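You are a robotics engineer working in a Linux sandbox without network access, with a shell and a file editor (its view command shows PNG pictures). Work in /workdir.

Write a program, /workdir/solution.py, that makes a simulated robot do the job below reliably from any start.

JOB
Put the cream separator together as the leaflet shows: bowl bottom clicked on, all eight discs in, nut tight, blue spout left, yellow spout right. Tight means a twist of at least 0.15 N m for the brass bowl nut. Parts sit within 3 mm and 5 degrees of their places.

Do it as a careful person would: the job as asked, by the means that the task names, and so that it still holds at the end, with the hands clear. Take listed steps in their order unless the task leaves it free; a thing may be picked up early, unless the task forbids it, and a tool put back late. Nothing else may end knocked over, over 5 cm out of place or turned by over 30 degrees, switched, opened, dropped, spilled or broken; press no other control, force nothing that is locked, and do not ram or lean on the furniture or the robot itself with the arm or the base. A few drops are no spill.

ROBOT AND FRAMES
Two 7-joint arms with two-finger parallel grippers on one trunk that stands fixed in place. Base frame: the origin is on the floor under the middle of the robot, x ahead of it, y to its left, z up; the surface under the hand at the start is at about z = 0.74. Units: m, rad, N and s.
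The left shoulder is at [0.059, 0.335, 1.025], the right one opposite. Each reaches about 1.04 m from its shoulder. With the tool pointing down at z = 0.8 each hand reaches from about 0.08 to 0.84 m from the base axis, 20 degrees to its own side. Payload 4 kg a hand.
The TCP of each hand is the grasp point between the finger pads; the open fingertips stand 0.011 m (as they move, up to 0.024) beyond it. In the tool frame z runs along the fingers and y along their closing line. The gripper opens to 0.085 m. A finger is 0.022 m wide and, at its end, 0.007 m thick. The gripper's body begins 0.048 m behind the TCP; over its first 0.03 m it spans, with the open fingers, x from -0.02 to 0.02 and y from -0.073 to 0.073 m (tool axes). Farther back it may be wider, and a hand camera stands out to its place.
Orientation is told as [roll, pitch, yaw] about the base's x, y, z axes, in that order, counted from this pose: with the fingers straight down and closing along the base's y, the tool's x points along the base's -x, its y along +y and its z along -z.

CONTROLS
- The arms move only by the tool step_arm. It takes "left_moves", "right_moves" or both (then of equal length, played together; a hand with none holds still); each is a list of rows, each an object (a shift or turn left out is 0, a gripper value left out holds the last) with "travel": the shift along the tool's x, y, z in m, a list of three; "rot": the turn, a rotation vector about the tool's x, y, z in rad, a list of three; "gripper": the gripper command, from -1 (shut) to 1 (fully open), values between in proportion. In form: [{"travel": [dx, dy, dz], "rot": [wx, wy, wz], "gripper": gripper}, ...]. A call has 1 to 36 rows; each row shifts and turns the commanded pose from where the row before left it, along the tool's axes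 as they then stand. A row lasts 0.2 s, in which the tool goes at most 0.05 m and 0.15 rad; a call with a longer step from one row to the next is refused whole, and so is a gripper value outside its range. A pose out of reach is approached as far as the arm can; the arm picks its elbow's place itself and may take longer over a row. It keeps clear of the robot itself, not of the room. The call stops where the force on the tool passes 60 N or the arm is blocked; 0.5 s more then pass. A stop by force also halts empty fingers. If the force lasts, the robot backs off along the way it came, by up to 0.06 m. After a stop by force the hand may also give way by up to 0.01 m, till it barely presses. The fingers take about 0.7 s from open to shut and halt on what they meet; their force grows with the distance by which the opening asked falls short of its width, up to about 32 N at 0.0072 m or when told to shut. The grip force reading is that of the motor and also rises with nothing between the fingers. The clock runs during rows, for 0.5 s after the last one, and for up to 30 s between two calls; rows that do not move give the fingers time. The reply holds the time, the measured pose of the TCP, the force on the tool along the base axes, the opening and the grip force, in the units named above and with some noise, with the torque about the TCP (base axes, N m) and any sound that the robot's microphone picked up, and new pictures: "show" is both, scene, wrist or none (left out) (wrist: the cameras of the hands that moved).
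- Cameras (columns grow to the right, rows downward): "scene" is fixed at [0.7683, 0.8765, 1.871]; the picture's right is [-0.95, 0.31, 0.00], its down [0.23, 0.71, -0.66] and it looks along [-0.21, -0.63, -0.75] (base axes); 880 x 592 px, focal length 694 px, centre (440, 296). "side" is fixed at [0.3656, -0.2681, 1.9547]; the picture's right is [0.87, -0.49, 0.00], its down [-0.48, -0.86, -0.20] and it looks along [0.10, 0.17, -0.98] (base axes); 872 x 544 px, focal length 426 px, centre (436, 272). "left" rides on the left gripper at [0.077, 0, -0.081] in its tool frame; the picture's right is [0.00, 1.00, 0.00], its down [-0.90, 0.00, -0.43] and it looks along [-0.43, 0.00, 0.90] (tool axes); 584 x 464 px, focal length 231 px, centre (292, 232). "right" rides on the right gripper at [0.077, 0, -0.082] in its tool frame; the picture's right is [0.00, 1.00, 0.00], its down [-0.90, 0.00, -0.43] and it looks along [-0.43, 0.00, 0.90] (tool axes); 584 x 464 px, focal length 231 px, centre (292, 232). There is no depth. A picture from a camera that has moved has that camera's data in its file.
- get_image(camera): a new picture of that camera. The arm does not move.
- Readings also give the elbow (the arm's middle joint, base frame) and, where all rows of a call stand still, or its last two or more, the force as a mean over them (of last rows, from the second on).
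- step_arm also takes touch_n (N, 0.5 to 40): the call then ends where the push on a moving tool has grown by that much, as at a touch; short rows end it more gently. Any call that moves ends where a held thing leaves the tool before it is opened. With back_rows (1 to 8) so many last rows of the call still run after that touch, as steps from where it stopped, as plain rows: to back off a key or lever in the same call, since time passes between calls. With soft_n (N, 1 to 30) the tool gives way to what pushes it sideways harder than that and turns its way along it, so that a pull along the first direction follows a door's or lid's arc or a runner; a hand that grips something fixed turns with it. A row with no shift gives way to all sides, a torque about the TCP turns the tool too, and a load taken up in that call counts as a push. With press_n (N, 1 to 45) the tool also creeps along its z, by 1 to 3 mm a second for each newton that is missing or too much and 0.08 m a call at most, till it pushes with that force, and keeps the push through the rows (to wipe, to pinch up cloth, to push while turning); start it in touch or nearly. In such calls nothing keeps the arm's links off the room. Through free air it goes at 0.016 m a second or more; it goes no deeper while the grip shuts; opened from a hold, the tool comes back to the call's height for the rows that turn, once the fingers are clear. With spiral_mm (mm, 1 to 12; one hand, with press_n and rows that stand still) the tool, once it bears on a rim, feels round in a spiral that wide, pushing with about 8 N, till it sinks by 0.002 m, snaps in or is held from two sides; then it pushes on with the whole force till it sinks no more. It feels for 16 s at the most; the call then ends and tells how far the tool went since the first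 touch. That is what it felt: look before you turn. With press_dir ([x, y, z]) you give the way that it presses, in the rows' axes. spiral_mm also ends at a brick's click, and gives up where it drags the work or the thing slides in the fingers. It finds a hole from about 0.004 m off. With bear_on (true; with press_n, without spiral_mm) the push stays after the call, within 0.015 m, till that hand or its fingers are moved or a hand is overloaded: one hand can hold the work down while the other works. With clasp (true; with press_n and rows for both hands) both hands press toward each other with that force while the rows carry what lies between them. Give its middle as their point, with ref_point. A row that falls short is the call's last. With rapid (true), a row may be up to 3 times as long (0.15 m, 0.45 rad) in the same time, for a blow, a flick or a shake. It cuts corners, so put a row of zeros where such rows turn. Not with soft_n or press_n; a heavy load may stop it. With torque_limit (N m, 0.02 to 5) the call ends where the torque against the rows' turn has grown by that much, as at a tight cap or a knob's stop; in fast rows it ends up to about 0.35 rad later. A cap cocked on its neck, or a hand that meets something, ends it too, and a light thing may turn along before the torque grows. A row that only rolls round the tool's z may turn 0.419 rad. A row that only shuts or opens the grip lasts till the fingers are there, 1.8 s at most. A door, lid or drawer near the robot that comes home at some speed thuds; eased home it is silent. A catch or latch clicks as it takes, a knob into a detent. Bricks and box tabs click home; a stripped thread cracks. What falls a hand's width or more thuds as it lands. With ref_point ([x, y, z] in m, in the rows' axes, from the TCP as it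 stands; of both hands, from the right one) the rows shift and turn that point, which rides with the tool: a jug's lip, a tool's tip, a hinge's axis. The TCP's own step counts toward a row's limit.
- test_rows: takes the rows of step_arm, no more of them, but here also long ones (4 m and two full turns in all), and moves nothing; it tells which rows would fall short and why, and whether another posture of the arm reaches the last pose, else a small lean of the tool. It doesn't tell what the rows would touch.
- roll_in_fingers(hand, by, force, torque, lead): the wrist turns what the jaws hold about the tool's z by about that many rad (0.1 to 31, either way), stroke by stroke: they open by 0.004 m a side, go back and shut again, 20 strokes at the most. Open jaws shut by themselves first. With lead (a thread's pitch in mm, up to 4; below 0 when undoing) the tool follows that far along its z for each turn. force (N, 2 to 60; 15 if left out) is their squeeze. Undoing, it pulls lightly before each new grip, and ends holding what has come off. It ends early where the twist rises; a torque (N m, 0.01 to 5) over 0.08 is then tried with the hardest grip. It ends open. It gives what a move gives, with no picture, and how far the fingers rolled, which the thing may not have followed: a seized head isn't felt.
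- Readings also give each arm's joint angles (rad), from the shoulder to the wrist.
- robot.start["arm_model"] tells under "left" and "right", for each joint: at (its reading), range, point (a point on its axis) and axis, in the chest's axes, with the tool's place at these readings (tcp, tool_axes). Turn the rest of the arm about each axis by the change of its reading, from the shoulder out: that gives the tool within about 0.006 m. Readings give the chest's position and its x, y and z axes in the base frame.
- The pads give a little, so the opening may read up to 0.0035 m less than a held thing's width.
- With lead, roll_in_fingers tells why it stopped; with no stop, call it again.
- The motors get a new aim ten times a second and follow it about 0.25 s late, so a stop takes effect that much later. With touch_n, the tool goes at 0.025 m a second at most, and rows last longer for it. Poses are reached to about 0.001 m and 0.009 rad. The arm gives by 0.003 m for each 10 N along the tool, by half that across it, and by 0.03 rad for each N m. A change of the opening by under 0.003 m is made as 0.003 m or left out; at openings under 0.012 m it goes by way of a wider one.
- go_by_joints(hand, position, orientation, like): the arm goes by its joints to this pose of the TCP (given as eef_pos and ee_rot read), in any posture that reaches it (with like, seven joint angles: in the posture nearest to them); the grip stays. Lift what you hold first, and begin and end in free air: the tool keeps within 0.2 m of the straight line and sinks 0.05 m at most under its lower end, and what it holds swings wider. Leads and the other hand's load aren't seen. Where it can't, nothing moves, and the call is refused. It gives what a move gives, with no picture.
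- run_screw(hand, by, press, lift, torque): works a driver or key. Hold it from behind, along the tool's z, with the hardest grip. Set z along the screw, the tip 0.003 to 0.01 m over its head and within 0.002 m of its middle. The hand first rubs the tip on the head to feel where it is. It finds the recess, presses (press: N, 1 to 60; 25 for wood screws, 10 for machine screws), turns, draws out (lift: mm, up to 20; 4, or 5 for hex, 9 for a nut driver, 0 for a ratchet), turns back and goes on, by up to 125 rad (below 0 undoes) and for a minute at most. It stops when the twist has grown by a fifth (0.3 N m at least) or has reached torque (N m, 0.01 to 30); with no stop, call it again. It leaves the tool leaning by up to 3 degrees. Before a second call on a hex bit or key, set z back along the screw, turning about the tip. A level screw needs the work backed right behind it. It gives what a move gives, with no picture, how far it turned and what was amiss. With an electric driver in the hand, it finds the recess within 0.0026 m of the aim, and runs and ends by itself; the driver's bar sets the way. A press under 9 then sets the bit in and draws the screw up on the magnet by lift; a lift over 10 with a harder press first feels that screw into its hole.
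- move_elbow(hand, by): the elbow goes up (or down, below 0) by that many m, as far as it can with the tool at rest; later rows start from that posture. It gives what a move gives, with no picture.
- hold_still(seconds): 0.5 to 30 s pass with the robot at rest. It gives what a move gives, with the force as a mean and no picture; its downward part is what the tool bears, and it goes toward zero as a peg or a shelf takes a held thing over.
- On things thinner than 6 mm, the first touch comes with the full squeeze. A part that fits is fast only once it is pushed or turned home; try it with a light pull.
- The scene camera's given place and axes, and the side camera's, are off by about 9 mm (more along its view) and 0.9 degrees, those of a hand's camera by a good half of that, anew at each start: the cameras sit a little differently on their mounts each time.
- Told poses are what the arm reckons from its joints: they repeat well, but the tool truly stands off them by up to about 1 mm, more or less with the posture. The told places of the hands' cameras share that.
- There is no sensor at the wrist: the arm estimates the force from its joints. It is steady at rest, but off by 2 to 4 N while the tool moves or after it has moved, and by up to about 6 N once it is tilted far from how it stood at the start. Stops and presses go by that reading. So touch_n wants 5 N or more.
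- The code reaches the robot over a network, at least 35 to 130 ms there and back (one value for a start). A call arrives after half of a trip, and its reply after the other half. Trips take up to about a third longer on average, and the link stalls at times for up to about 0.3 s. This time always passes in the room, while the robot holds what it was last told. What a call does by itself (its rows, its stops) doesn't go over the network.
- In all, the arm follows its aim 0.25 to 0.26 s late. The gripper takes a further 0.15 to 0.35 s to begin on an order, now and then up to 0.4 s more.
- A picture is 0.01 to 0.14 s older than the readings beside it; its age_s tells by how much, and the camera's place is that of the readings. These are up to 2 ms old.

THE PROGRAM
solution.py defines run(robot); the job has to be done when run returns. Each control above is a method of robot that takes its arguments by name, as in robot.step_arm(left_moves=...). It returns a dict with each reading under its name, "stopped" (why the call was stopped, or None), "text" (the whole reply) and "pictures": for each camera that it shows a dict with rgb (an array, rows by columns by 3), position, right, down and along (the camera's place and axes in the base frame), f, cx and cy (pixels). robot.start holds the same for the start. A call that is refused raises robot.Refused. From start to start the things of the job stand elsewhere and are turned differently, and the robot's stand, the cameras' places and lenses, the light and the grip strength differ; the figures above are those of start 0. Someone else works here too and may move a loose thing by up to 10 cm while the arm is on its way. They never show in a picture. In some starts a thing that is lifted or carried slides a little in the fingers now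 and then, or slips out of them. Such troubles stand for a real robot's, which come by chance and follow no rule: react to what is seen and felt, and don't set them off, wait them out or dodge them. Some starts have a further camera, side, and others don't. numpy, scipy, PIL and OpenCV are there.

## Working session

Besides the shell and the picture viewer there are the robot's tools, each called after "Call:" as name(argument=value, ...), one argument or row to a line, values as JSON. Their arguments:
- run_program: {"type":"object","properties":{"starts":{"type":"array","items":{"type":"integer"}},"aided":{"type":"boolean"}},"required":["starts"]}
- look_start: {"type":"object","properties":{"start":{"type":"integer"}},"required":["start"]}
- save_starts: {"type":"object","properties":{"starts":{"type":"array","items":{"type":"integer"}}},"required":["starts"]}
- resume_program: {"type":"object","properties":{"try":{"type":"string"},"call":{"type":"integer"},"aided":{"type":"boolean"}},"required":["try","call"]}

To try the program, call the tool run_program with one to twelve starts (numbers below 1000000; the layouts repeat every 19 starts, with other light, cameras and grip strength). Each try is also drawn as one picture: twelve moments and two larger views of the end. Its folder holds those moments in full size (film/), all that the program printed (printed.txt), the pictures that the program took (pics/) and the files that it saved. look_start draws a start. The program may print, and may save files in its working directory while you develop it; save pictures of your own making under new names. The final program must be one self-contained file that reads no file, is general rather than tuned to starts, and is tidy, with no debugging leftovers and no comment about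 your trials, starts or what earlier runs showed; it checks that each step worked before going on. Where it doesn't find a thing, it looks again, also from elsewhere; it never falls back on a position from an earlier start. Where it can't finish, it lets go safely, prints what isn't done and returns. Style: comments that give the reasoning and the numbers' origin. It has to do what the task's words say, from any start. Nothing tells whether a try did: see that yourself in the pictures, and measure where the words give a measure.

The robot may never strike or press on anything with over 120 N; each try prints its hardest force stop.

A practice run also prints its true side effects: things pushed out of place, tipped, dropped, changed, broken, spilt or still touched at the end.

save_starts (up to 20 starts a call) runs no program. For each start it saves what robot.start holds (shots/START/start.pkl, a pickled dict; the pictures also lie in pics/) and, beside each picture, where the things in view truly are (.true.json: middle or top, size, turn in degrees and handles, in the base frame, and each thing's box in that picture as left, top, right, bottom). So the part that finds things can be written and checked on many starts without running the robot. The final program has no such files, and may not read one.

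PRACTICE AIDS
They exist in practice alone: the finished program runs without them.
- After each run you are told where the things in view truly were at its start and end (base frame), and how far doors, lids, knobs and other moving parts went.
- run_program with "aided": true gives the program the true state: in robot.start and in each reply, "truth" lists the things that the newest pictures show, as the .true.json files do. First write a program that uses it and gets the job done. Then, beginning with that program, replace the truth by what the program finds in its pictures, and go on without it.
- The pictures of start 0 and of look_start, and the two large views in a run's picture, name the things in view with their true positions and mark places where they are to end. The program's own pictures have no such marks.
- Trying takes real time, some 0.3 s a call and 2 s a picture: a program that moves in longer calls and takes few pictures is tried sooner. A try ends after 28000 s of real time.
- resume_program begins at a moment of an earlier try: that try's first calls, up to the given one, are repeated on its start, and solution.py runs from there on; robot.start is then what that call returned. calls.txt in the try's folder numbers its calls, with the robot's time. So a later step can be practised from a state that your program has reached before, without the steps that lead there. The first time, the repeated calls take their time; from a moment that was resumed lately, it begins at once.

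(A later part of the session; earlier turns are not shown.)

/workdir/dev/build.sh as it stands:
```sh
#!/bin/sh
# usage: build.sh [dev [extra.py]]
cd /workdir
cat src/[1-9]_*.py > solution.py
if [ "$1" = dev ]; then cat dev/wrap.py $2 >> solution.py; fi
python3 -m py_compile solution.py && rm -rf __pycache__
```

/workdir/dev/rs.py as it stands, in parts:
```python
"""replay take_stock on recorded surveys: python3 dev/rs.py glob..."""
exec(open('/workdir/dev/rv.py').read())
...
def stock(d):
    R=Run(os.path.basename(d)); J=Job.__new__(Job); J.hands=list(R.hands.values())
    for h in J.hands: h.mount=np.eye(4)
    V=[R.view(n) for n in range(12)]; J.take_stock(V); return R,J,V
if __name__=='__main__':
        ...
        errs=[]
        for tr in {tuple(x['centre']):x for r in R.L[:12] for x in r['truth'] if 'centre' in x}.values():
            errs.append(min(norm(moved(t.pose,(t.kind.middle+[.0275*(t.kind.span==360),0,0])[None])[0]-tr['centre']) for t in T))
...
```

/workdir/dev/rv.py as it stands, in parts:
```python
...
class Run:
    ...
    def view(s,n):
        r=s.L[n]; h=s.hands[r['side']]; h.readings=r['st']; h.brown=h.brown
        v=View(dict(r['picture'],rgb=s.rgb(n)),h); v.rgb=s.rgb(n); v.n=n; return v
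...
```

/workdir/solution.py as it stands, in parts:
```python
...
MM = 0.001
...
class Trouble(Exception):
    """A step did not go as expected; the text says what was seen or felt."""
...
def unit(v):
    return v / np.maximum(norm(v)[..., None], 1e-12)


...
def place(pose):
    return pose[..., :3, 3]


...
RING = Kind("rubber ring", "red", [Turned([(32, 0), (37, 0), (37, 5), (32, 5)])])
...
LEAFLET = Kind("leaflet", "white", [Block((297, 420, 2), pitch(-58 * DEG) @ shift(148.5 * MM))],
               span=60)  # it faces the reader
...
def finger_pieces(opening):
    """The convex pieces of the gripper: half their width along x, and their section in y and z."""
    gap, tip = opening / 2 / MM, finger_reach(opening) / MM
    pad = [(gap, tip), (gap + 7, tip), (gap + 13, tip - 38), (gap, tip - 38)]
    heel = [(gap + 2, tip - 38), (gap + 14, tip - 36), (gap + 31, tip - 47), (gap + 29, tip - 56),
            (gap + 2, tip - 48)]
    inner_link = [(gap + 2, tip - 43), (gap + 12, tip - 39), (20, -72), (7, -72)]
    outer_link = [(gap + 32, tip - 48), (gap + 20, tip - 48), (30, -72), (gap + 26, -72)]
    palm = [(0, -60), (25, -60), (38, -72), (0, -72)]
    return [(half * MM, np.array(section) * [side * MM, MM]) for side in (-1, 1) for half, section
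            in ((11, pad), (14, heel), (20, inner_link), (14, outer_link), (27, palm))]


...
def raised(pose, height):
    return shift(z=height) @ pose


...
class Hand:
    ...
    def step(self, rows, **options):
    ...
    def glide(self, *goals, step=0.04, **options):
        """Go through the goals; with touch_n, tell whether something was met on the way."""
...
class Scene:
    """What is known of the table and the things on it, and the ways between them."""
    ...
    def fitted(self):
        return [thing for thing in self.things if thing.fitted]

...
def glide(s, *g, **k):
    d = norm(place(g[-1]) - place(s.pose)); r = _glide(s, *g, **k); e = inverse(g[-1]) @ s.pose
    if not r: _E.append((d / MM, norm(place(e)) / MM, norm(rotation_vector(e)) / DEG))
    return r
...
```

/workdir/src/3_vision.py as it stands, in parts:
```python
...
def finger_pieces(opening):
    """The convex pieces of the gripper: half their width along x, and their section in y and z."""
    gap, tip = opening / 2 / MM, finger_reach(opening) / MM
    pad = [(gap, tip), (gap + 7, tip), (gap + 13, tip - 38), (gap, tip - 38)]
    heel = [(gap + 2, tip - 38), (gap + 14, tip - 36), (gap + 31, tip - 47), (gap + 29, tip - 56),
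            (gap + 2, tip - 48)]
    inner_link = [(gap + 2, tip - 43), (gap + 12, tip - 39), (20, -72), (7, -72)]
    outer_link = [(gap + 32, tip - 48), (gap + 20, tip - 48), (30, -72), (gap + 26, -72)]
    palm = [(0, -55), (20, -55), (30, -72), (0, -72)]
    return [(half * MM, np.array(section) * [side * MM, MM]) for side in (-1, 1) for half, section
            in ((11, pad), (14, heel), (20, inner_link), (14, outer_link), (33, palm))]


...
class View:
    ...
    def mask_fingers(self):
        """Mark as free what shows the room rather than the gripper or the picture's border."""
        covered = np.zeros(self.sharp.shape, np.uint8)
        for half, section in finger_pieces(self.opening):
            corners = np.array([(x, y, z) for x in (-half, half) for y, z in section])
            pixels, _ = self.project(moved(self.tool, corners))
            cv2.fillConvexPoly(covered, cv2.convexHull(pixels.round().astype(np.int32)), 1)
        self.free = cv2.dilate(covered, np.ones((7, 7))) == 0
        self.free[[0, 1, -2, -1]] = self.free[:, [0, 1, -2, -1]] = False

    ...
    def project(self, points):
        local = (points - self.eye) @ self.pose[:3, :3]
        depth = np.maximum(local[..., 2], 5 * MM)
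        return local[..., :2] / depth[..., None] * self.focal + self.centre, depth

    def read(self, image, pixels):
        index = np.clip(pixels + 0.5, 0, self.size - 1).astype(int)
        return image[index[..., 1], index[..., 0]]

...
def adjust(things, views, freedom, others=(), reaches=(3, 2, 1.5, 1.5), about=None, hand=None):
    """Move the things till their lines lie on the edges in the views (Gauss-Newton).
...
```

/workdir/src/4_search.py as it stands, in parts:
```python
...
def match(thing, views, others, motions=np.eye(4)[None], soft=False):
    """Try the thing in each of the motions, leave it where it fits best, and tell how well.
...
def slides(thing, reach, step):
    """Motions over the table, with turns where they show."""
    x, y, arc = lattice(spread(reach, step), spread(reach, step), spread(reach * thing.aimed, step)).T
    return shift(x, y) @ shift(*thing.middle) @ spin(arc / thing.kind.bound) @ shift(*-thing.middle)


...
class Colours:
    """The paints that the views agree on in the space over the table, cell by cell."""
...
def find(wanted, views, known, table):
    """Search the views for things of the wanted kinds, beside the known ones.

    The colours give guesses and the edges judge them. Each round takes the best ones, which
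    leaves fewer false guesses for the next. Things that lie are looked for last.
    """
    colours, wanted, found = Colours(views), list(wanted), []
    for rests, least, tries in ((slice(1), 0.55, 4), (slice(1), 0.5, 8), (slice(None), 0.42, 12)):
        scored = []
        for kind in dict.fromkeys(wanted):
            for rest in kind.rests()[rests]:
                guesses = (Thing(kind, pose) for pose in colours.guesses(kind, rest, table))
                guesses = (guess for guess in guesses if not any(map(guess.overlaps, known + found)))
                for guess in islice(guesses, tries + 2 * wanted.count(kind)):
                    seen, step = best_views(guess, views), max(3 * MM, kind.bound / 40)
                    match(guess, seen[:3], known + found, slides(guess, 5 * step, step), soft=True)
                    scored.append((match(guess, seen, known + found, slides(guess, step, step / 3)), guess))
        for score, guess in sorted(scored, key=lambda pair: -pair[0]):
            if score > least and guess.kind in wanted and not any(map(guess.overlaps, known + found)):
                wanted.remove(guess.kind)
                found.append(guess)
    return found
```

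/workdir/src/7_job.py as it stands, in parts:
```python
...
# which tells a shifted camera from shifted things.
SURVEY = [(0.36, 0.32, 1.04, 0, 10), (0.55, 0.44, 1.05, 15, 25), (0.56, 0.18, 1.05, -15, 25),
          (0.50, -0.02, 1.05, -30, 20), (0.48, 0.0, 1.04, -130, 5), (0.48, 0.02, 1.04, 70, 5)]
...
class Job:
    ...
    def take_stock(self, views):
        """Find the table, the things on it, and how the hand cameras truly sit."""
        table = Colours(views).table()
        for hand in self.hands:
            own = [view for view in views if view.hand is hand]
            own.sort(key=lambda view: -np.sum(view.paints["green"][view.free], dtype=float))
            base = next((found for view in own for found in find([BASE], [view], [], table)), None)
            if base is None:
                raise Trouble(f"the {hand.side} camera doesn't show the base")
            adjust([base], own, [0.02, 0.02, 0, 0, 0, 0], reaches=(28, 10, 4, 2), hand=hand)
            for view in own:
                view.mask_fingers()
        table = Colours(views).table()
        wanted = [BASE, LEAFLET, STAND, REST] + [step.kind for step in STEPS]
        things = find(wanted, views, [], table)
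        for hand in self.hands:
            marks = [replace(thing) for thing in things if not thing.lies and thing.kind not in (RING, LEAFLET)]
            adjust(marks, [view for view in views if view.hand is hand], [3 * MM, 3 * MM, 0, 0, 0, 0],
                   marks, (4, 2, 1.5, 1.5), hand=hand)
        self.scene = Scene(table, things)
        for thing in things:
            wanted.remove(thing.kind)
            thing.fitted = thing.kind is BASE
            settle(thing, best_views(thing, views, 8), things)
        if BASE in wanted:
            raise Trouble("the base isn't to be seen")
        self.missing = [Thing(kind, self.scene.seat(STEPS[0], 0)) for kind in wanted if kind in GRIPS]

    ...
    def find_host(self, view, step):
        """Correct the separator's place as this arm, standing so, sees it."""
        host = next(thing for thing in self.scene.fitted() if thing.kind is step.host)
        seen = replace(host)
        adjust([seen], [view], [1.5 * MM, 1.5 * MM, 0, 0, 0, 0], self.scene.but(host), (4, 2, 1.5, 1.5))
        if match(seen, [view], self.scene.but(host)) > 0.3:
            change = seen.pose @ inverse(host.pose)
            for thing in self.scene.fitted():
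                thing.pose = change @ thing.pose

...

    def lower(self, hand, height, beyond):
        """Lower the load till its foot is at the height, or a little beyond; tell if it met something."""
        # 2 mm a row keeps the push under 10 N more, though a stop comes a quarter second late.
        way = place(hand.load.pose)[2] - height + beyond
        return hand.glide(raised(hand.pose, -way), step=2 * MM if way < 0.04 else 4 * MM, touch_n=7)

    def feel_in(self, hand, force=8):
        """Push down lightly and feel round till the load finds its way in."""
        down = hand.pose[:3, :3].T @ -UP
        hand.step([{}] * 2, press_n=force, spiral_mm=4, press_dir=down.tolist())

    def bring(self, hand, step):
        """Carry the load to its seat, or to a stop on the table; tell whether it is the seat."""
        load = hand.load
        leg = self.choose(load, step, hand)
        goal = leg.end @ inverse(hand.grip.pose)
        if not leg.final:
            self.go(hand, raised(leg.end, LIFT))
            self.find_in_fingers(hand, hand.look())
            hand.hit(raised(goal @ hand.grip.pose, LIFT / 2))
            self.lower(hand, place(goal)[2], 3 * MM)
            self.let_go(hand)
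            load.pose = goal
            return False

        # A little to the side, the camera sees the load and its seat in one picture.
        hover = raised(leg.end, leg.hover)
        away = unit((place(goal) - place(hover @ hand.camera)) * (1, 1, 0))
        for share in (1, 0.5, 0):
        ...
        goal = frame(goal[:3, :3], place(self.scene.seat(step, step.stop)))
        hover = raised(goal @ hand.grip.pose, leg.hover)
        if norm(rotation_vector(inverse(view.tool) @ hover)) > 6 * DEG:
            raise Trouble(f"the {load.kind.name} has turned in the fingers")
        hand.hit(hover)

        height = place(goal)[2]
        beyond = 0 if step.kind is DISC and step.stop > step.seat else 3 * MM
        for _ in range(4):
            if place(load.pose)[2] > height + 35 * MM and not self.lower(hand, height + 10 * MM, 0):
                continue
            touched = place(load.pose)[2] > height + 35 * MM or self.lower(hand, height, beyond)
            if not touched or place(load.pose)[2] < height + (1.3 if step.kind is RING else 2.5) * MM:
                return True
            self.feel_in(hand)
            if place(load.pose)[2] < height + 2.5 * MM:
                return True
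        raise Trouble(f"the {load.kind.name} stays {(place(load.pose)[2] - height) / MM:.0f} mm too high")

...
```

View /tmp/o.png

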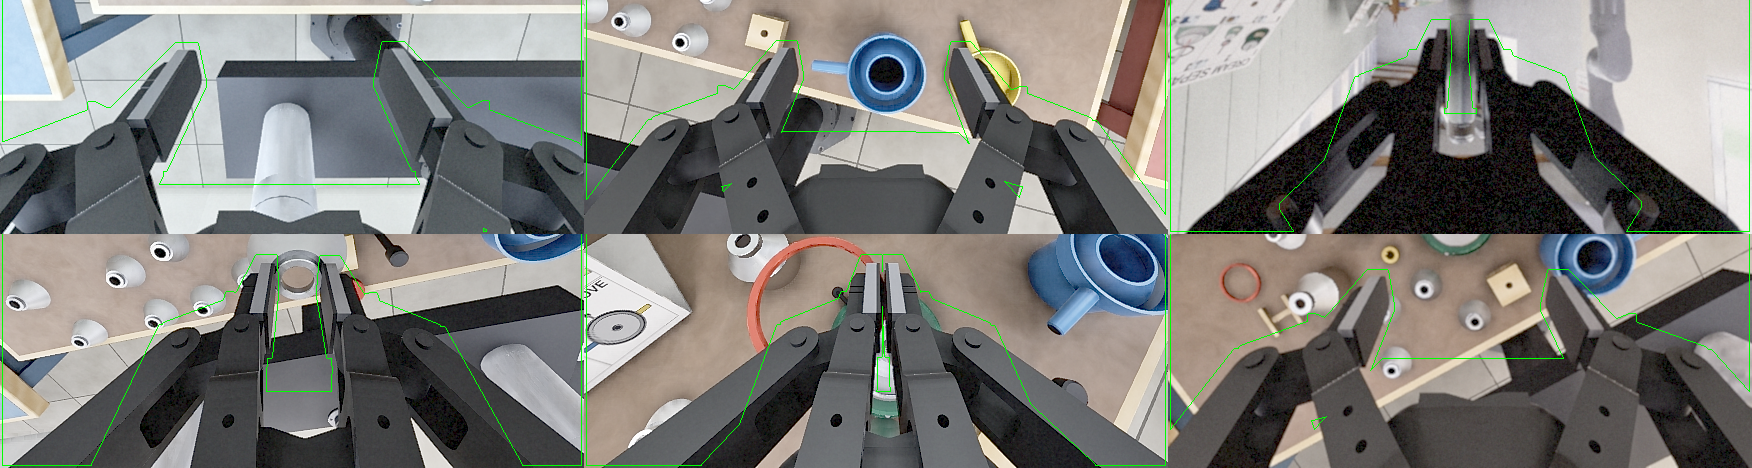

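```bash
cd /workdir; python3 - <<'E'
def sub(f,a,b):
    s=open(f).read(); assert s.count(a)==1,(f,a,s.count(a)); open(f,'w').write(s.replace(a,b))
f='src/3_vision.py'
sub(f,'palm = [(0, -55), (20, -55), (30, -72), (0, -72)]','palm = [(0, -60), (25, -60), (38, -72), (0, -72)]')
sub(f,'(33, palm))]','(27, palm))]')
sub(f,'(30, -72), (gap + 26, -72)]','(30, -72), (gap / 2 + 50, -72)]')
sub(f,'self.free = cv2.dilate(covered, np.ones((7, 7))) == 0','self.free = np.cumsum(cv2.dilate(covered, np.ones((7, 7))), 0) == 0  # the hand rises from below')
f='src/4_search.py'
sub(f,'''                    match(guess, seen[:3], known + found, slides(guess, 5 * step, step), soft=True)
''','''                    for reach in (5 * step, 3 * step):
                        match(guess, seen[:3], known + found, slides(guess, reach, step), soft=True)
''')
f='src/7_job.py'
sub(f,'''        things = find(wanted, views, [], table)
        for hand in self.hands:
            marks = [replace(thing) for thing in things if not thing.lies and thing.kind not in (RING, LEAFLET)]
            adjust(marks, [view for view in views if view.hand is hand], [3 * MM, 3 * MM, 0, 0, 0, 0],
                   marks, (4, 2, 1.5, 1.5), hand=hand)
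        self.scene = Scene(table, things)
        for thing in things:
            wanted.remove(thing.kind)
''','''        things = find(wanted, views, [], table)
        for hand in self.hands:
            marks = [replace(thing) for thing in things if not thing.lies and thing.kind not in (RING, LEAFLET)]
            adjust(marks, [view for view in views if view.hand is hand], [3 * MM, 3 * MM, 0, 0, 0, 0],
                   marks, (4, 2, 1.5, 1.5), hand=hand)
        things += find(wanted, views, things, table)  # the truer mounts may bring out more
        self.scene = Scene(table, things)
        for thing in things:
''')
sub('src/4_search.py','''    """Search the views for things of the wanted kinds, beside the known ones.
''','''    """Search the views for the wanted kinds beside the known things; strike those found off the list.
''')
sub('src/4_search.py','''    colours, wanted, found = Colours(views), list(wanted), []''','''    colours, found = Colours(views) if wanted else None, []''')
sub(f,'''SURVEY = [(0.36, 0.32, 1.04, 0, 10), (0.55''','''SURVEY = [(0.40, 0.52, 1.05, 20, 10), (0.36, 0.28, 1.04, 0, 10), (0.55''')
sub(f,'''        host = next(thing for thing in self.scene.fitted() if thing.kind is step.host)
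        seen = replace(host)
''','''        host = next(thing for thing in self.scene.fitted() if thing.kind is step.host)
        if unit(view.eye - host.middle)[2] < 0.7 or not view.read(view.free, view.project(host.skin)[0]).mean() > 0.3:
            return  # a flat or partial view tells less than is known
        seen = replace(host)
''')
s=open(f).read()
a=s.index('    def lower('); b=s.index('    def feel_in(')
s=s[:a]+'''    def lower(self, hand, height):
        """Lower the load till its foot is at the height; tell whether it met something first."""
        # 2 mm a row keeps the push under 10 N more, though a stop comes a quarter second late.
        for left, row in ((10 * MM, 4 * MM), (0, 2 * MM)):
            way = place(hand.load.pose)[2] - height - left
            if way > 0 and hand.glide(raised(hand.pose, -way), step=row, touch_n=7):
                return True
        return False

'''+s[b:]
s=s.replace('self.lower(hand, place(goal)[2], 3 * MM)','self.lower(hand, place(goal)[2] - 3 * MM)')
a=s.index('        for _ in range(4):\n            if place(load.pose)[2] > height + 35'); b=s.index('        raise Trouble(f"the {load.kind.name} stays')
s=s[:a]+'''        near, last = height + (1.3 if step.kind is RING else 2.5) * MM, np.inf
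        for _ in range(6):
            if not self.lower(hand, height - beyond) or place(load.pose)[2] < near:
                return True
            if place(load.pose)[2] > last - 2 * MM:  # one touch may be the force reading's noise
                self.feel_in(hand)
                if place(load.pose)[2] < near:
                    return True
            last = place(load.pose)[2]
'''+s[b:]
s=s.replace('press_n=force, spiral_mm=4,','press_n=force, spiral_mm=5,')
open(f,'w').write(s)
sub('dev/rs.py','range(12)]; J',"range(len(R.L)) if R.L[n]['by'].startswith('survey')]; J")
sub('dev/rs.py',"R.L[:12]","R.L[:len(V)]")
E
python3 dev/rs.py '015*' '018*' '019*'; dev/build.sh dev; python3 -m pyflakes solution.py 2>&1 | head
```

```text
015_start29 17s lack [] propped ['leaflet'] maxerr 1.1 {}
015_start30 17s lack [] propped [] maxerr 1.4 {}
015_start31 18s lack [] propped [] maxerr 1.6 {'plug': 0.5}
018_start32 16s lack [] propped ['rubber ring'] maxerr 3.2 {}
019_start33 16s lack [] propped ['rubber ring', 'leaflet'] maxerr 5.9 {}
019_start34 18s lack [] propped ['leaflet'] maxerr 1.0 {'plug': 0.49}
019_start35 20s lack [] propped ['rubber ring'] maxerr 3.7 {'bowl bottom': 0.49}
019_start36 17s lack [] propped ['leaflet'] maxerr 2.5 {'disc': 0.5}
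019_start37 16s lack [] propped [] maxerr 1.5 {}
019_start38 17s lack [] propped ['leaflet'] maxerr 2.7 {}
python3.13: No module named pyflakes
```

Call:
run_program(
  starts=[33,34,35,36,37,38],
  aided=true,
)

```text
start 33: the program ran to its end; ended at 218 s after 134 calls; force stops 0; side effects: sep ring is still touched; picture: runs/020_start33/film.png
truly, at the start (base frame, m): red rubber ring middle [0.733, 0.278, 0.748], turned -31.0 degrees; separator disc middle [0.44, -0.034, 0.753], turned 68.0 degrees; separator disc middle [0.459, 0.089, 0.753], turned 25.0 degrees; separator disc middle [0.455, 0.179, 0.753], turned -4.0 degrees; separator disc middle [0.451, 0.279, 0.753], turned -113.0 degrees; separator disc middle [0.543, -0.034, 0.753], turned -29.0 degrees; separator disc middle [0.551, 0.093, 0.753], turned -95.0 degrees; separator disc middle [0.58, 0.225, 0.753], turned -100.0 degrees; separator disc middle [0.612, 0.384, 0.753], turned -72.0 degrees; white top disc middle [0.777, 0.163, 0.758], turned 176.0 degrees; separator bowl hood middle [0.664, 0.102, 0.784], turned -97.0 degrees; blue skim spout middle [0.542, -0.295, 0.786], turned -110.0 degrees; yellow cream spout middle [0.512, -0.509, 0.756], turned 26.0 degrees; white float chamber middle [0.838, -0.319, 0.76], turned 1.0 degrees; red float middle [0.872, -0.163, 0.75], turned -44.0 degrees; steel milk tank middle [0.745, -0.554, 0.773], turned -51.0 degrees
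truly, at the end (base frame, m): red rubber ring middle [0.734, 0.278, 0.851], turned -33.0 degrees; separator disc middle [0.44, -0.034, 0.753], turned 68.0 degrees; separator disc middle [0.459, 0.089, 0.753], turned 25.0 degrees; separator disc middle [0.455, 0.179, 0.753], turned -4.0 degrees; separator disc middle [0.451, 0.279, 0.753], turned -113.0 degrees; separator disc middle [0.543, -0.034, 0.753], turned -29.0 degrees; separator disc middle [0.551, 0.093, 0.753], turned -95.0 degrees; separator disc middle [0.58, 0.225, 0.753], turned -100.0 degrees; separator disc middle [0.612, 0.384, 0.753], turned -72.0 degrees; white top disc middle [0.777, 0.163, 0.758], turned 176.0 degrees; separator bowl hood middle [0.664, 0.102, 0.784], turned -97.0 degrees; blue skim spout middle [0.542, -0.295, 0.786], turned -110.0 degrees; yellow cream spout middle [0.512, -0.509, 0.756], turned 26.0 degrees; white float chamber middle [0.838, -0.319, 0.76], turned 1.0 degrees; red float middle [0.872, -0.163, 0.75], turned -44.0 degrees; steel milk tank middle [0.745, -0.554, 0.773], turned -51.0 degrees
rubber ring: no way found to bring the rubber ring to its place
rubber ring: no way found to bring the rubber ring to its place
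rubber ring: no way found to bring the rubber ring to its place
rubber ring: no way found to bring the rubber ring to its place
rubber ring: no way found to bring the rubber ring to its place
rubber ring: no way found to bring the rubber ring to its place
rubber ring: no way found to bring the rubber ring to its place
Gave up: the rubber ring wouldn't go in. Not done: rubber ring, disc, disc, disc, disc, disc, disc, disc, disc, top disc, hood, nut, blue spout, yellow spout, float chamber, float, tank, plug

start 34: the program ran to its end; ended at 365 s after 239 calls; force stops 0; side effects: none; picture: runs/020_start34/film.png
truly, at the start (base frame, m): red rubber ring middle [0.633, 0.378, 0.742], turned -152.0 degrees; separator disc middle [0.36, 0.035, 0.753], turned 110.0 degrees; separator disc middle [0.355, 0.213, 0.753], turned -37.0 degrees; separator disc middle [0.364, 0.354, 0.753], turned 170.0 degrees; separator disc middle [0.455, 0.484, 0.753], turned 54.0 degrees; separator disc middle [0.456, 0.083, 0.753], turned -86.0 degrees; separator disc middle [0.456, 0.174, 0.753], turned -98.0 degrees; separator disc middle [0.449, 0.291, 0.753], turned -90.0 degrees; separator disc middle [0.448, 0.392, 0.753], turned -90.0 degrees; white top disc middle [0.667, 0.249, 0.758], turned -108.0 degrees; separator bowl hood middle [0.543, 0.235, 0.784], turned -90.0 degrees; blue skim spout middle [0.385, -0.203, 0.786], turned 87.0 degrees; yellow cream spout middle [0.404, -0.478, 0.756], turned -124.0 degrees; white float chamber middle [0.748, -0.093, 0.76], turned 148.0 degrees; red float middle [0.523, -0.208, 0.75], turned -115.0 degrees; steel milk tank middle [0.709, -0.329, 0.773], turned -17.0 degrees
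truly, at the end (base frame, m): 
disc: the fingers didn't shut on the disc
disc: not where it was: disc
disc: stopped in row 5 (left hand): the held thing left the tool; the commanded pose is now the measured one
disc: not where it was: disc
disc: not where it was: disc
disc: not where it was: disc
Gave up: the disc wouldn't go in. Not done: disc, disc, disc, disc, disc, disc, disc, top disc, hood, nut, blue spout, yellow spout, float chamber, float, tank, plug

start 35: the program ran to its end; ended at 172 s after 96 calls; force stops 0; side effects: sep ring is still touched; picture: runs/020_start35/film.png
truly, at the start (base frame, m): red rubber ring middle [0.631, 0.358, 0.748], turned -67.0 degrees; separator disc middle [0.399, 0.012, 0.753], turned -95.0 degrees; separator disc middle [0.412, 0.132, 0.753], turned 70.0 degrees; separator disc middle [0.41, 0.242, 0.753], turned -94.0 degrees; separator disc middle [0.486, 0.424, 0.753], turned 112.0 degrees; separator disc middle [0.489, 0.014, 0.753], turned -82.0 degrees; separator disc middle [0.504, 0.125, 0.753], turned -74.0 degrees; separator disc middle [0.505, 0.224, 0.753], turned -101.0 degrees; separator disc middle [0.511, 0.319, 0.753], turned -99.0 degrees; white top disc middle [0.623, 0.194, 0.758], turned 97.0 degrees; separator bowl hood middle [0.814, -0.102, 0.784], turned 93.0 degrees; blue skim spout middle [0.43, -0.293, 0.786], turned 79.0 degrees; yellow cream spout middle [0.462, -0.509, 0.756], turned -175.0 degrees; white float chamber middle [0.705, -0.261, 0.76], turned -55.0 degrees; red float middle [0.556, -0.259, 0.75], turned 19.0 degrees; steel milk tank middle [0.772, -0.534, 0.773], turned -146.0 degrees
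truly, at the end (base frame, m): red rubber ring middle [0.635, 0.357, 0.851], turned -60.0 degrees; separator disc middle [0.399, 0.012, 0.753], turned -95.0 degrees; separator disc middle [0.412, 0.132, 0.753], turned 70.0 degrees; separator disc middle [0.41, 0.242, 0.753], turned -94.0 degrees; separator disc middle [0.486, 0.424, 0.753], turned 112.0 degrees; separator disc middle [0.489, 0.014, 0.753], turned -82.0 degrees; separator disc middle [0.504, 0.125, 0.753], turned -74.0 degrees; separator disc middle [0.505, 0.224, 0.753], turned -101.0 degrees; separator disc middle [0.429, 0.308, 0.753], turned -96.0 degrees; white top disc middle [0.623, 0.194, 0.758], turned 97.0 degrees; separator bowl hood middle [0.814, -0.102, 0.784], turned 93.0 degrees; blue skim spout middle [0.43, -0.293, 0.786], turned 79.0 degrees; yellow cream spout middle [0.462, -0.509, 0.756], turned -175.0 degrees; white float chamber middle [0.705, -0.261, 0.76], turned -55.0 degrees; red float middle [0.556, -0.259, 0.75], turned 19.0 degrees; steel milk tank middle [0.772, -0.534, 0.773], turned -146.0 degrees
rubber ring: no way found to bring the rubber ring to its place
rubber ring: no way found to bring the rubber ring to its place
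rubber ring: no way found to bring the rubber ring to its place
rubber ring: no way found to bring the rubber ring to its place
rubber ring: no way found to bring the rubber ring to its place
rubber ring: no way found to bring the rubber ring to its place
rubber ring: no way found to bring the rubber ring to its place
rubber ring: no way found to bring the rubber ring to its place
Gave up: the rubber ring wouldn't go in. Not done: rubber ring, disc, disc, disc, disc, disc, disc, disc, disc, top disc, hood, nut, blue spout, yellow spout, float chamber, float, tank, plug

start 36: the program ran to its end; ended at 246 s after 114 calls; force stops 0; side effects: sep bottom is still touched; sep ring is still touched; picture: runs/020_start36/film.png
truly, at the start (base frame, m): red rubber ring middle [0.647, 0.453, 0.742], turned 141.0 degrees; separator disc middle [0.334, 0.099, 0.753], turned 87.0 degrees; separator disc middle [0.346, 0.186, 0.753], turned -102.0 degrees; separator disc middle [0.352, 0.32, 0.753], turned 77.0 degrees; separator disc middle [0.414, 0.548, 0.753], turned -176.0 degrees; separator disc middle [0.446, 0.124, 0.753], turned 15.0 degrees; separator disc middle [0.454, 0.237, 0.753], turned -85.0 degrees; separator disc middle [0.44, 0.325, 0.753], turned -86.0 degrees; separator disc middle [0.411, 0.449, 0.753], turned 139.0 degrees; white top disc middle [0.647, 0.303, 0.758], turned 126.0 degrees; separator bowl hood middle [0.544, 0.275, 0.784], turned -90.0 degrees; blue skim spout middle [0.429, -0.161, 0.786], turned -86.0 degrees; yellow cream spout middle [0.499, -0.423, 0.756], turned 110.0 degrees; white float chamber middle [0.765, -0.167, 0.76], turned -77.0 degrees; red float middle [0.591, -0.125, 0.75], turned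 17.0 degrees; steel milk tank middle [0.756, -0.343, 0.773], turned 112.0 degrees
truly, at the end (base frame, m): red rubber ring middle [0.539, 0.02, 0.821], turned 98.0 degrees; separator disc middle [0.334, 0.099, 0.753], turned 87.0 degrees; separator disc middle [0.346, 0.186, 0.753], turned -102.0 degrees; separator disc middle [0.352, 0.32, 0.753], turned 77.0 degrees; separator disc middle [0.414, 0.548, 0.753], turned -176.0 degrees; separator disc middle [0.446, 0.124, 0.753], turned 15.0 degrees; separator disc middle [0.454, 0.237, 0.753], turned -85.0 degrees; separator disc middle [0.44, 0.325, 0.753], turned -86.0 degrees; separator disc middle [0.411, 0.449, 0.753], turned 139.0 degrees; white top disc middle [0.647, 0.303, 0.758], turned 126.0 degrees; separator bowl hood middle [0.544, 0.275, 0.784], turned -90.0 degrees; blue skim spout middle [0.429, -0.161, 0.786], turned -86.0 degrees; yellow cream spout middle [0.499, -0.423, 0.756], turned 110.0 degrees; white float chamber middle [0.765, -0.167, 0.76], turned -77.0 degrees; red float middle [0.591, -0.125, 0.75], turned 17.0 degrees; steel milk tank middle [0.756, -0.343, 0.773], turned 112.0 degrees
rubber ring: the rubber ring stays 3 mm too high
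rubber ring: no way found to bring the rubber ring to its place
rubber ring: no way found to bring the rubber ring to its place
rubber ring: no way found to bring the rubber ring to its place
rubber ring: no way found to bring the rubber ring to its place
rubber ring: no way found to bring the rubber ring to its place
rubber ring: no way found to bring the rubber ring to its place
rubber ring: no way found to bring the rubber ring to its place
Gave up: the rubber ring wouldn't go in. Not done: rubber ring, disc, disc, disc, disc, disc, disc, disc, disc, top disc, hood, nut, blue spout, yellow spout, float chamber, float, tank, plug

start 37: the program ran to its end; ended at 549 s after 367 calls; force stops 1, the hardest at 60 N; side effects: sep top is still touched; picture: runs/020_start37/film.png
truly, at the start (base frame, m): red rubber ring middle [0.665, 0.502, 0.742], turned 60.0 degrees; separator disc middle [0.435, 0.138, 0.753], turned -39.0 degrees; separator disc middle [0.443, 0.249, 0.753], turned -95.0 degrees; separator disc middle [0.448, 0.331, 0.753], turned -94.0 degrees; separator disc middle [0.458, 0.425, 0.753], turned 130.0 degrees; separator disc middle [0.527, 0.115, 0.753], turned 91.0 degrees; separator disc middle [0.56, 0.237, 0.753], turned -95.0 degrees; separator disc middle [0.542, 0.322, 0.753], turned -102.0 degrees; separator disc middle [0.561, 0.428, 0.753], turned -92.0 degrees; white top disc middle [0.675, 0.31, 0.758], turned -71.0 degrees; separator bowl hood middle [0.775, 0.044, 0.784], turned -175.0 degrees; blue skim spout middle [0.488, -0.188, 0.786], turned -80.0 degrees; yellow cream spout middle [0.526, -0.381, 0.756], turned 32.0 degrees; white float chamber middle [0.86, -0.167, 0.76], turned -171.0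 degrees; red float middle [0.699, -0.191, 0.75], turned 105.0 degrees; steel milk tank middle [0.78, -0.44, 0.773], turned 12.0 degrees
truly, at the end (base frame, m): red rubber ring middle [0.638, 0.02, 0.817], turned 44.0 degrees; separator disc middle [0.638, 0.019, 0.843], turned -83.0 degrees; separator disc middle [0.638, 0.019, 0.849], turned -125.0 degrees; separator disc middle [0.638, 0.019, 0.861], turned -123.0 degrees; separator disc middle [0.639, 0.019, 0.873], turned 117.0 degrees; separator disc middle [0.638, 0.019, 0.831], turned 60.0 degrees; separator disc middle [0.638, 0.019, 0.837], turned -110.0 degrees; separator disc middle [0.638, 0.019, 0.855], turned -131.0 degrees; separator disc middle [0.638, 0.019, 0.867], turned -121.0 degrees; white top disc middle [0.639, 0.02, 0.885], turned -82.0 degrees; separator bowl hood middle [0.775, 0.044, 0.784], turned -175.0 degrees; blue skim spout middle [0.488, -0.188, 0.786], turned -80.0 degrees; yellow cream spout middle [0.526, -0.381, 0.756], turned 32.0 degrees; white float chamber middle [0.86, -0.167, 0.76], turned -171.0 degrees; red float middle [0.699, -0.191, 0.75], turned 105.0 degrees; steel milk tank middle [0.78, -0.44, 0.773], turned 12.0 degrees
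top disc: the top disc stays 3 mm too high
top disc: no way found to bring the top disc to its place
top disc: no way found to bring the top disc to its place
top disc: no way found to bring the top disc to its place
top disc: no way found to bring the top disc to its place
top disc: no way found to bring the top disc to its place
top disc: no way found to bring the top disc to its place
top disc: no way found to bring the top disc to its place
Gave up: the top disc wouldn't go in. Not done: top disc, hood, nut, blue spout, yellow spout, float chamber, float, tank, plug

start 38: the program ran to its end; ended at 417 s after 257 calls; force stops 0; side effects: none; picture: runs/020_start38/film.png
truly, at the start (base frame, m): red rubber ring middle [0.745, 0.288, 0.742], turned -81.0 degrees; separator disc middle [0.444, -0.046, 0.753], turned 99.0 degrees; separator disc middle [0.454, 0.143, 0.753], turned -173.0 degrees; separator disc middle [0.426, 0.234, 0.753], turned -94.0 degrees; separator disc middle [0.494, 0.368, 0.753], turned 121.0 degrees; separator disc middle [0.542, -0.039, 0.753], turned -163.0 degrees; separator disc middle [0.54, 0.102, 0.753], turned -94.0 degrees; separator disc middle [0.523, 0.232, 0.753], turned -7.0 degrees; separator disc middle [0.619, 0.344, 0.753], turned -34.0 degrees; white top disc middle [0.772, 0.171, 0.758], turned -125.0 degrees; separator bowl hood middle [0.648, 0.144, 0.784], turned -91.0 degrees; blue skim spout middle [0.467, -0.339, 0.786], turned -112.0 degrees; yellow cream spout middle [0.504, -0.588, 0.756], turned -107.0 degrees; white float chamber middle [0.806, -0.314, 0.76], turned -18.0 degrees; red float middle [0.76, -0.12, 0.75], turned -51.0 degrees; steel milk tank middle [0.676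, -0.552, 0.773], turned 87.0 degrees
truly, at the end (base frame, m): red rubber ring middle [0.638, -0.13, 0.817], turned -108.0 degrees; separator disc middle [0.638, -0.13, 0.836], turned 96.0 degrees; separator disc middle [0.637, -0.13, 0.848], turned 173.0 degrees; separator disc middle [0.426, 0.234, 0.753], turned -94.0 degrees; separator disc middle [0.494, 0.368, 0.753], turned 121.0 degrees; separator disc middle [0.638, -0.13, 0.83], turned 170.0 degrees; separator disc middle [0.638, -0.13, 0.842], turned -98.0 degrees; separator disc middle [0.524, 0.236, 0.753], turned -17.0 degrees; separator disc middle [0.65, 0.394, 0.753], turned -34.0 degrees; white top disc middle [0.772, 0.171, 0.758], turned -125.0 degrees; separator bowl hood middle [0.648, 0.144, 0.784], turned -91.0 degrees; blue skim spout middle [0.467, -0.339, 0.786], turned -112.0 degrees; yellow cream spout middle [0.504, -0.588, 0.756], turned -107.0 degrees; white float chamber middle [0.806, -0.314, 0.76], turned -18.0 degrees; red float middle [0.76, -0.12, 0.75], turned -51.0 degrees; steel milk tank middle [0.676, -0.552, 0.773], turned 87.0 degrees
disc: the fingers didn't shut on the disc
disc: the fingers didn't shut on the disc
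disc: stopped in row 1 (right hand): the held thing left the tool; the commanded pose is now the measured one
Gave up: stopped in row 2 (right hand): the held thing left the tool; the commanded pose is now the measured one. Not done: disc, disc, disc, disc, top disc, hood, nut, blue spout, yellow spout, float chamber, float, tank, plug
```

```bash
cd /workdir; cat > dev/an.sh <<'E'
#!/bin/sh
# anomalies of runs: an.sh 020 [width]
for d in /workdir/runs/$1*; do echo "== $(basename $d) $(grep '^\[' $d/dev.txt | tail -1 | cut -d' ' -f1)"
awk '/^\[[0-9|]*\] [A-Z]/{cur=$2 $3} /!!|CANNOT|SPIRAL|STOP|FOUND|heard|Error|hook error|stopped:/ && !/heard: snap|torque asked/{ $1=$1; print cur ": " $0}' $d/dev.txt | uniq -f2 | cut -c1-${2:-190} | head -${3:-14}; done
E
chmod +x dev/an.sh; dev/an.sh 020
```

```text
== 020_start33 [217|249]
BOWLBOTTOM: [62|97] BOWL BOTTOM right c4.8 (0.755,-0.076,0.777 f-29 l28) (0.482,0.390,0.775 f-14 l42) STOP
BOWLBOTTOM: [96|116] held right c4.7 (0.755,-0.077,0.813 f-29 l28) (0.481,0.389,0.776 f-15 l42) STOP
BOWLBOTTOM: [155|180] SPIRAL [ 2.2 -0.7 65.2] stopped in row 2 (left hand): it sank and bears again, or is held from
RUBBERRING: [204|228] !! rubber ring: no way found to bring the rubber ring to its place
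RUBBERRING: [217|249] !! Gave up: the rubber ring wouldn't go in. Not done: rubber ring, disc, disc, disc, disc, disc, disc, disc, disc, top disc, hood, nut, blue spout, yellow spout, float 
== 020_start34 [364|411]
BOWLBOTTOM: [114|152] SPIRAL [-2.9 0.1 85.4] stopped in row 2 (right hand): it sank and bears again, or is held fro
BOWLBOTTOM: [130|176] SPIRAL [ 3.5 -4. 79.4] stopped in row 2 (right hand): it sank and bears again, or is held fro
BOWLBOTTOM: [136|183] SPIRAL [ 5. -4.7 70.2] stopped in row 2 (right hand): it sank and bears again, or is held fro
DISCleft: [255|317] !! disc: the fingers didn't shut on the disc
DISCleft: [264|327] !! disc: not where it was: disc
DISCleft: [275|337] FOUND [('disc', array([355.9, 101.2, 753. ]), 0, False)]
DISCleft: [294|354] !! disc: stopped in row 5 (left hand): the held thing left the tool; the commanded pose is now the measured one
DISCleft: [306|366] FOUND [('disc', array([488.8, 140.7, 754.2]), 6, True)]
DISCleft: [318|374] !! disc: not where it was: disc
DISCleft: [328|381] FOUND [('disc', array([489. , 142.4, 753. ]), 0, False)]
DISCleft: [341|391] !! disc: not where it was: disc
DISCleft: [351|398] FOUND [('disc', array([489.2, 143.2, 753. ]), 0, False)]
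DISCleft: [364|411] !! disc: not where it was: disc
DISCleft: [364|411] !! Gave up: the disc wouldn't go in. Not done: disc, disc, disc, disc, disc, disc, disc, top disc, hood, nut, blue spout, yellow spout, float chamber, float, tank, plug
== 020_start35 [172|223]
RUBBERRING: [156|199] !! rubber ring: no way found to bring the rubber ring to its place
RUBBERRING: [172|223] !! Gave up: the rubber ring wouldn't go in. Not done: rubber ring, disc, disc, disc, disc, disc, disc, disc, disc, top disc, hood, nut, blue spout, yellow spout, float 
== 020_start36 [245|330]
RUBBERRING: [184|221] SPIRAL [ 1.8 0.3 79.5] None
RUBBERRING: [193|235] SPIRAL [ 1.9 0.8 79.5] stopped in row 2 (left hand): it sank and bears again, or is held from
RUBBERRING: [203|253] SPIRAL [ 1.8 0.9 79.7] stopped in row 2 (left hand): it sank and bears again, or is held from
RUBBERRING: [212|266] SPIRAL [ 1.9 0.8 80.2] stopped in row 2 (left hand): it sank and bears again, or is held from
RUBBERRING: [219|276] SPIRAL [ 2.3 0.5 80.1] stopped in row 2 (left hand): it sank and bears again, or is held from
RUBBERRING: [219|276] !! rubber ring: the rubber ring stays 3 mm too high
RUBBERRING: [220|280] !! rubber ring: no way found to bring the rubber ring to its place
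RUBBERRING: [245|330] !! Gave up: the rubber ring wouldn't go in. Not done: rubber ring, disc, disc, disc, disc, disc, disc, disc, disc, top disc, hood, nut, blue spout, yellow spout, float 
== 020_start37 [549|1040]
RUBBERRING: [167|208] SPIRAL [ 1.3 1.9 78.8] stopped in row 2 (left hand): it sank and bears again, or is held from
DISCleft: [384|487] SPIRAL [ -0.4 0.2 108.9] stopped in row 2 (left hand): it sank and bears again, or is held from
TOPDISC: [493|719] SPIRAL [ 3.2 1.4 127.7] stopped in row 2 (left hand): it sank and bears again, or is held from
TOPDISC: [502|780] SPIRAL [ 4. 1.1 127.7] stopped in row 2 (left hand): it sank and bears again, or is held from
TOPDISC: [512|832] SPIRAL [ 4.8 1.1 127.8] stopped in row 2 (left hand): it sank and bears again, or is held from
TOPDISC: [521|878] SPIRAL [ 5.1 1.4 127.7] stopped in row 2 (left hand): it sank and bears again, or is held from
TOPDISC: [531|936] SPIRAL [ 5.6 1. 127.7] stopped in row 2 (left hand): it sank and bears again, or is held from
TOPDISC: [531|936] !! top disc: the top disc stays 3 mm too high
TOPDISC: [532|943] !! top disc: no way found to bring the top disc to its place
TOPDISC: [549|1040] !! Gave up: the top disc wouldn't go in. Not done: top disc, hood, nut, blue spout, yellow spout, float chamber, float, tank, plug
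== 020_start38 [417|536]
BOWLBOTTOM: [119|161] SPIRAL [-0.7 3.2 67.7] stopped in row 2 (right hand): it sank and bears again, or is held fro
RUBBERRING: [196|259] SPIRAL [ 2.9 2.6 77.7] None
DISCright: [266|343] !! disc: the fingers didn't shut on the disc
DISCright: [307|400] SPIRAL [ 1. -0.9 82.2] stopped in row 2 (right hand): it sank and bears again, or is held fro
DISCright: [406|523] !! disc: the fingers didn't shut on the disc
DISCright: [416|535] !! disc: stopped in row 1 (right hand): the held thing left the tool; the commanded pose is now the measured one
DISCright: [417|536] !! Gave up: stopped in row 2 (right hand): the held thing left the tool; the commanded pose is now the measured one. Not done: disc, disc, disc, disc, top disc, hood, nu
```

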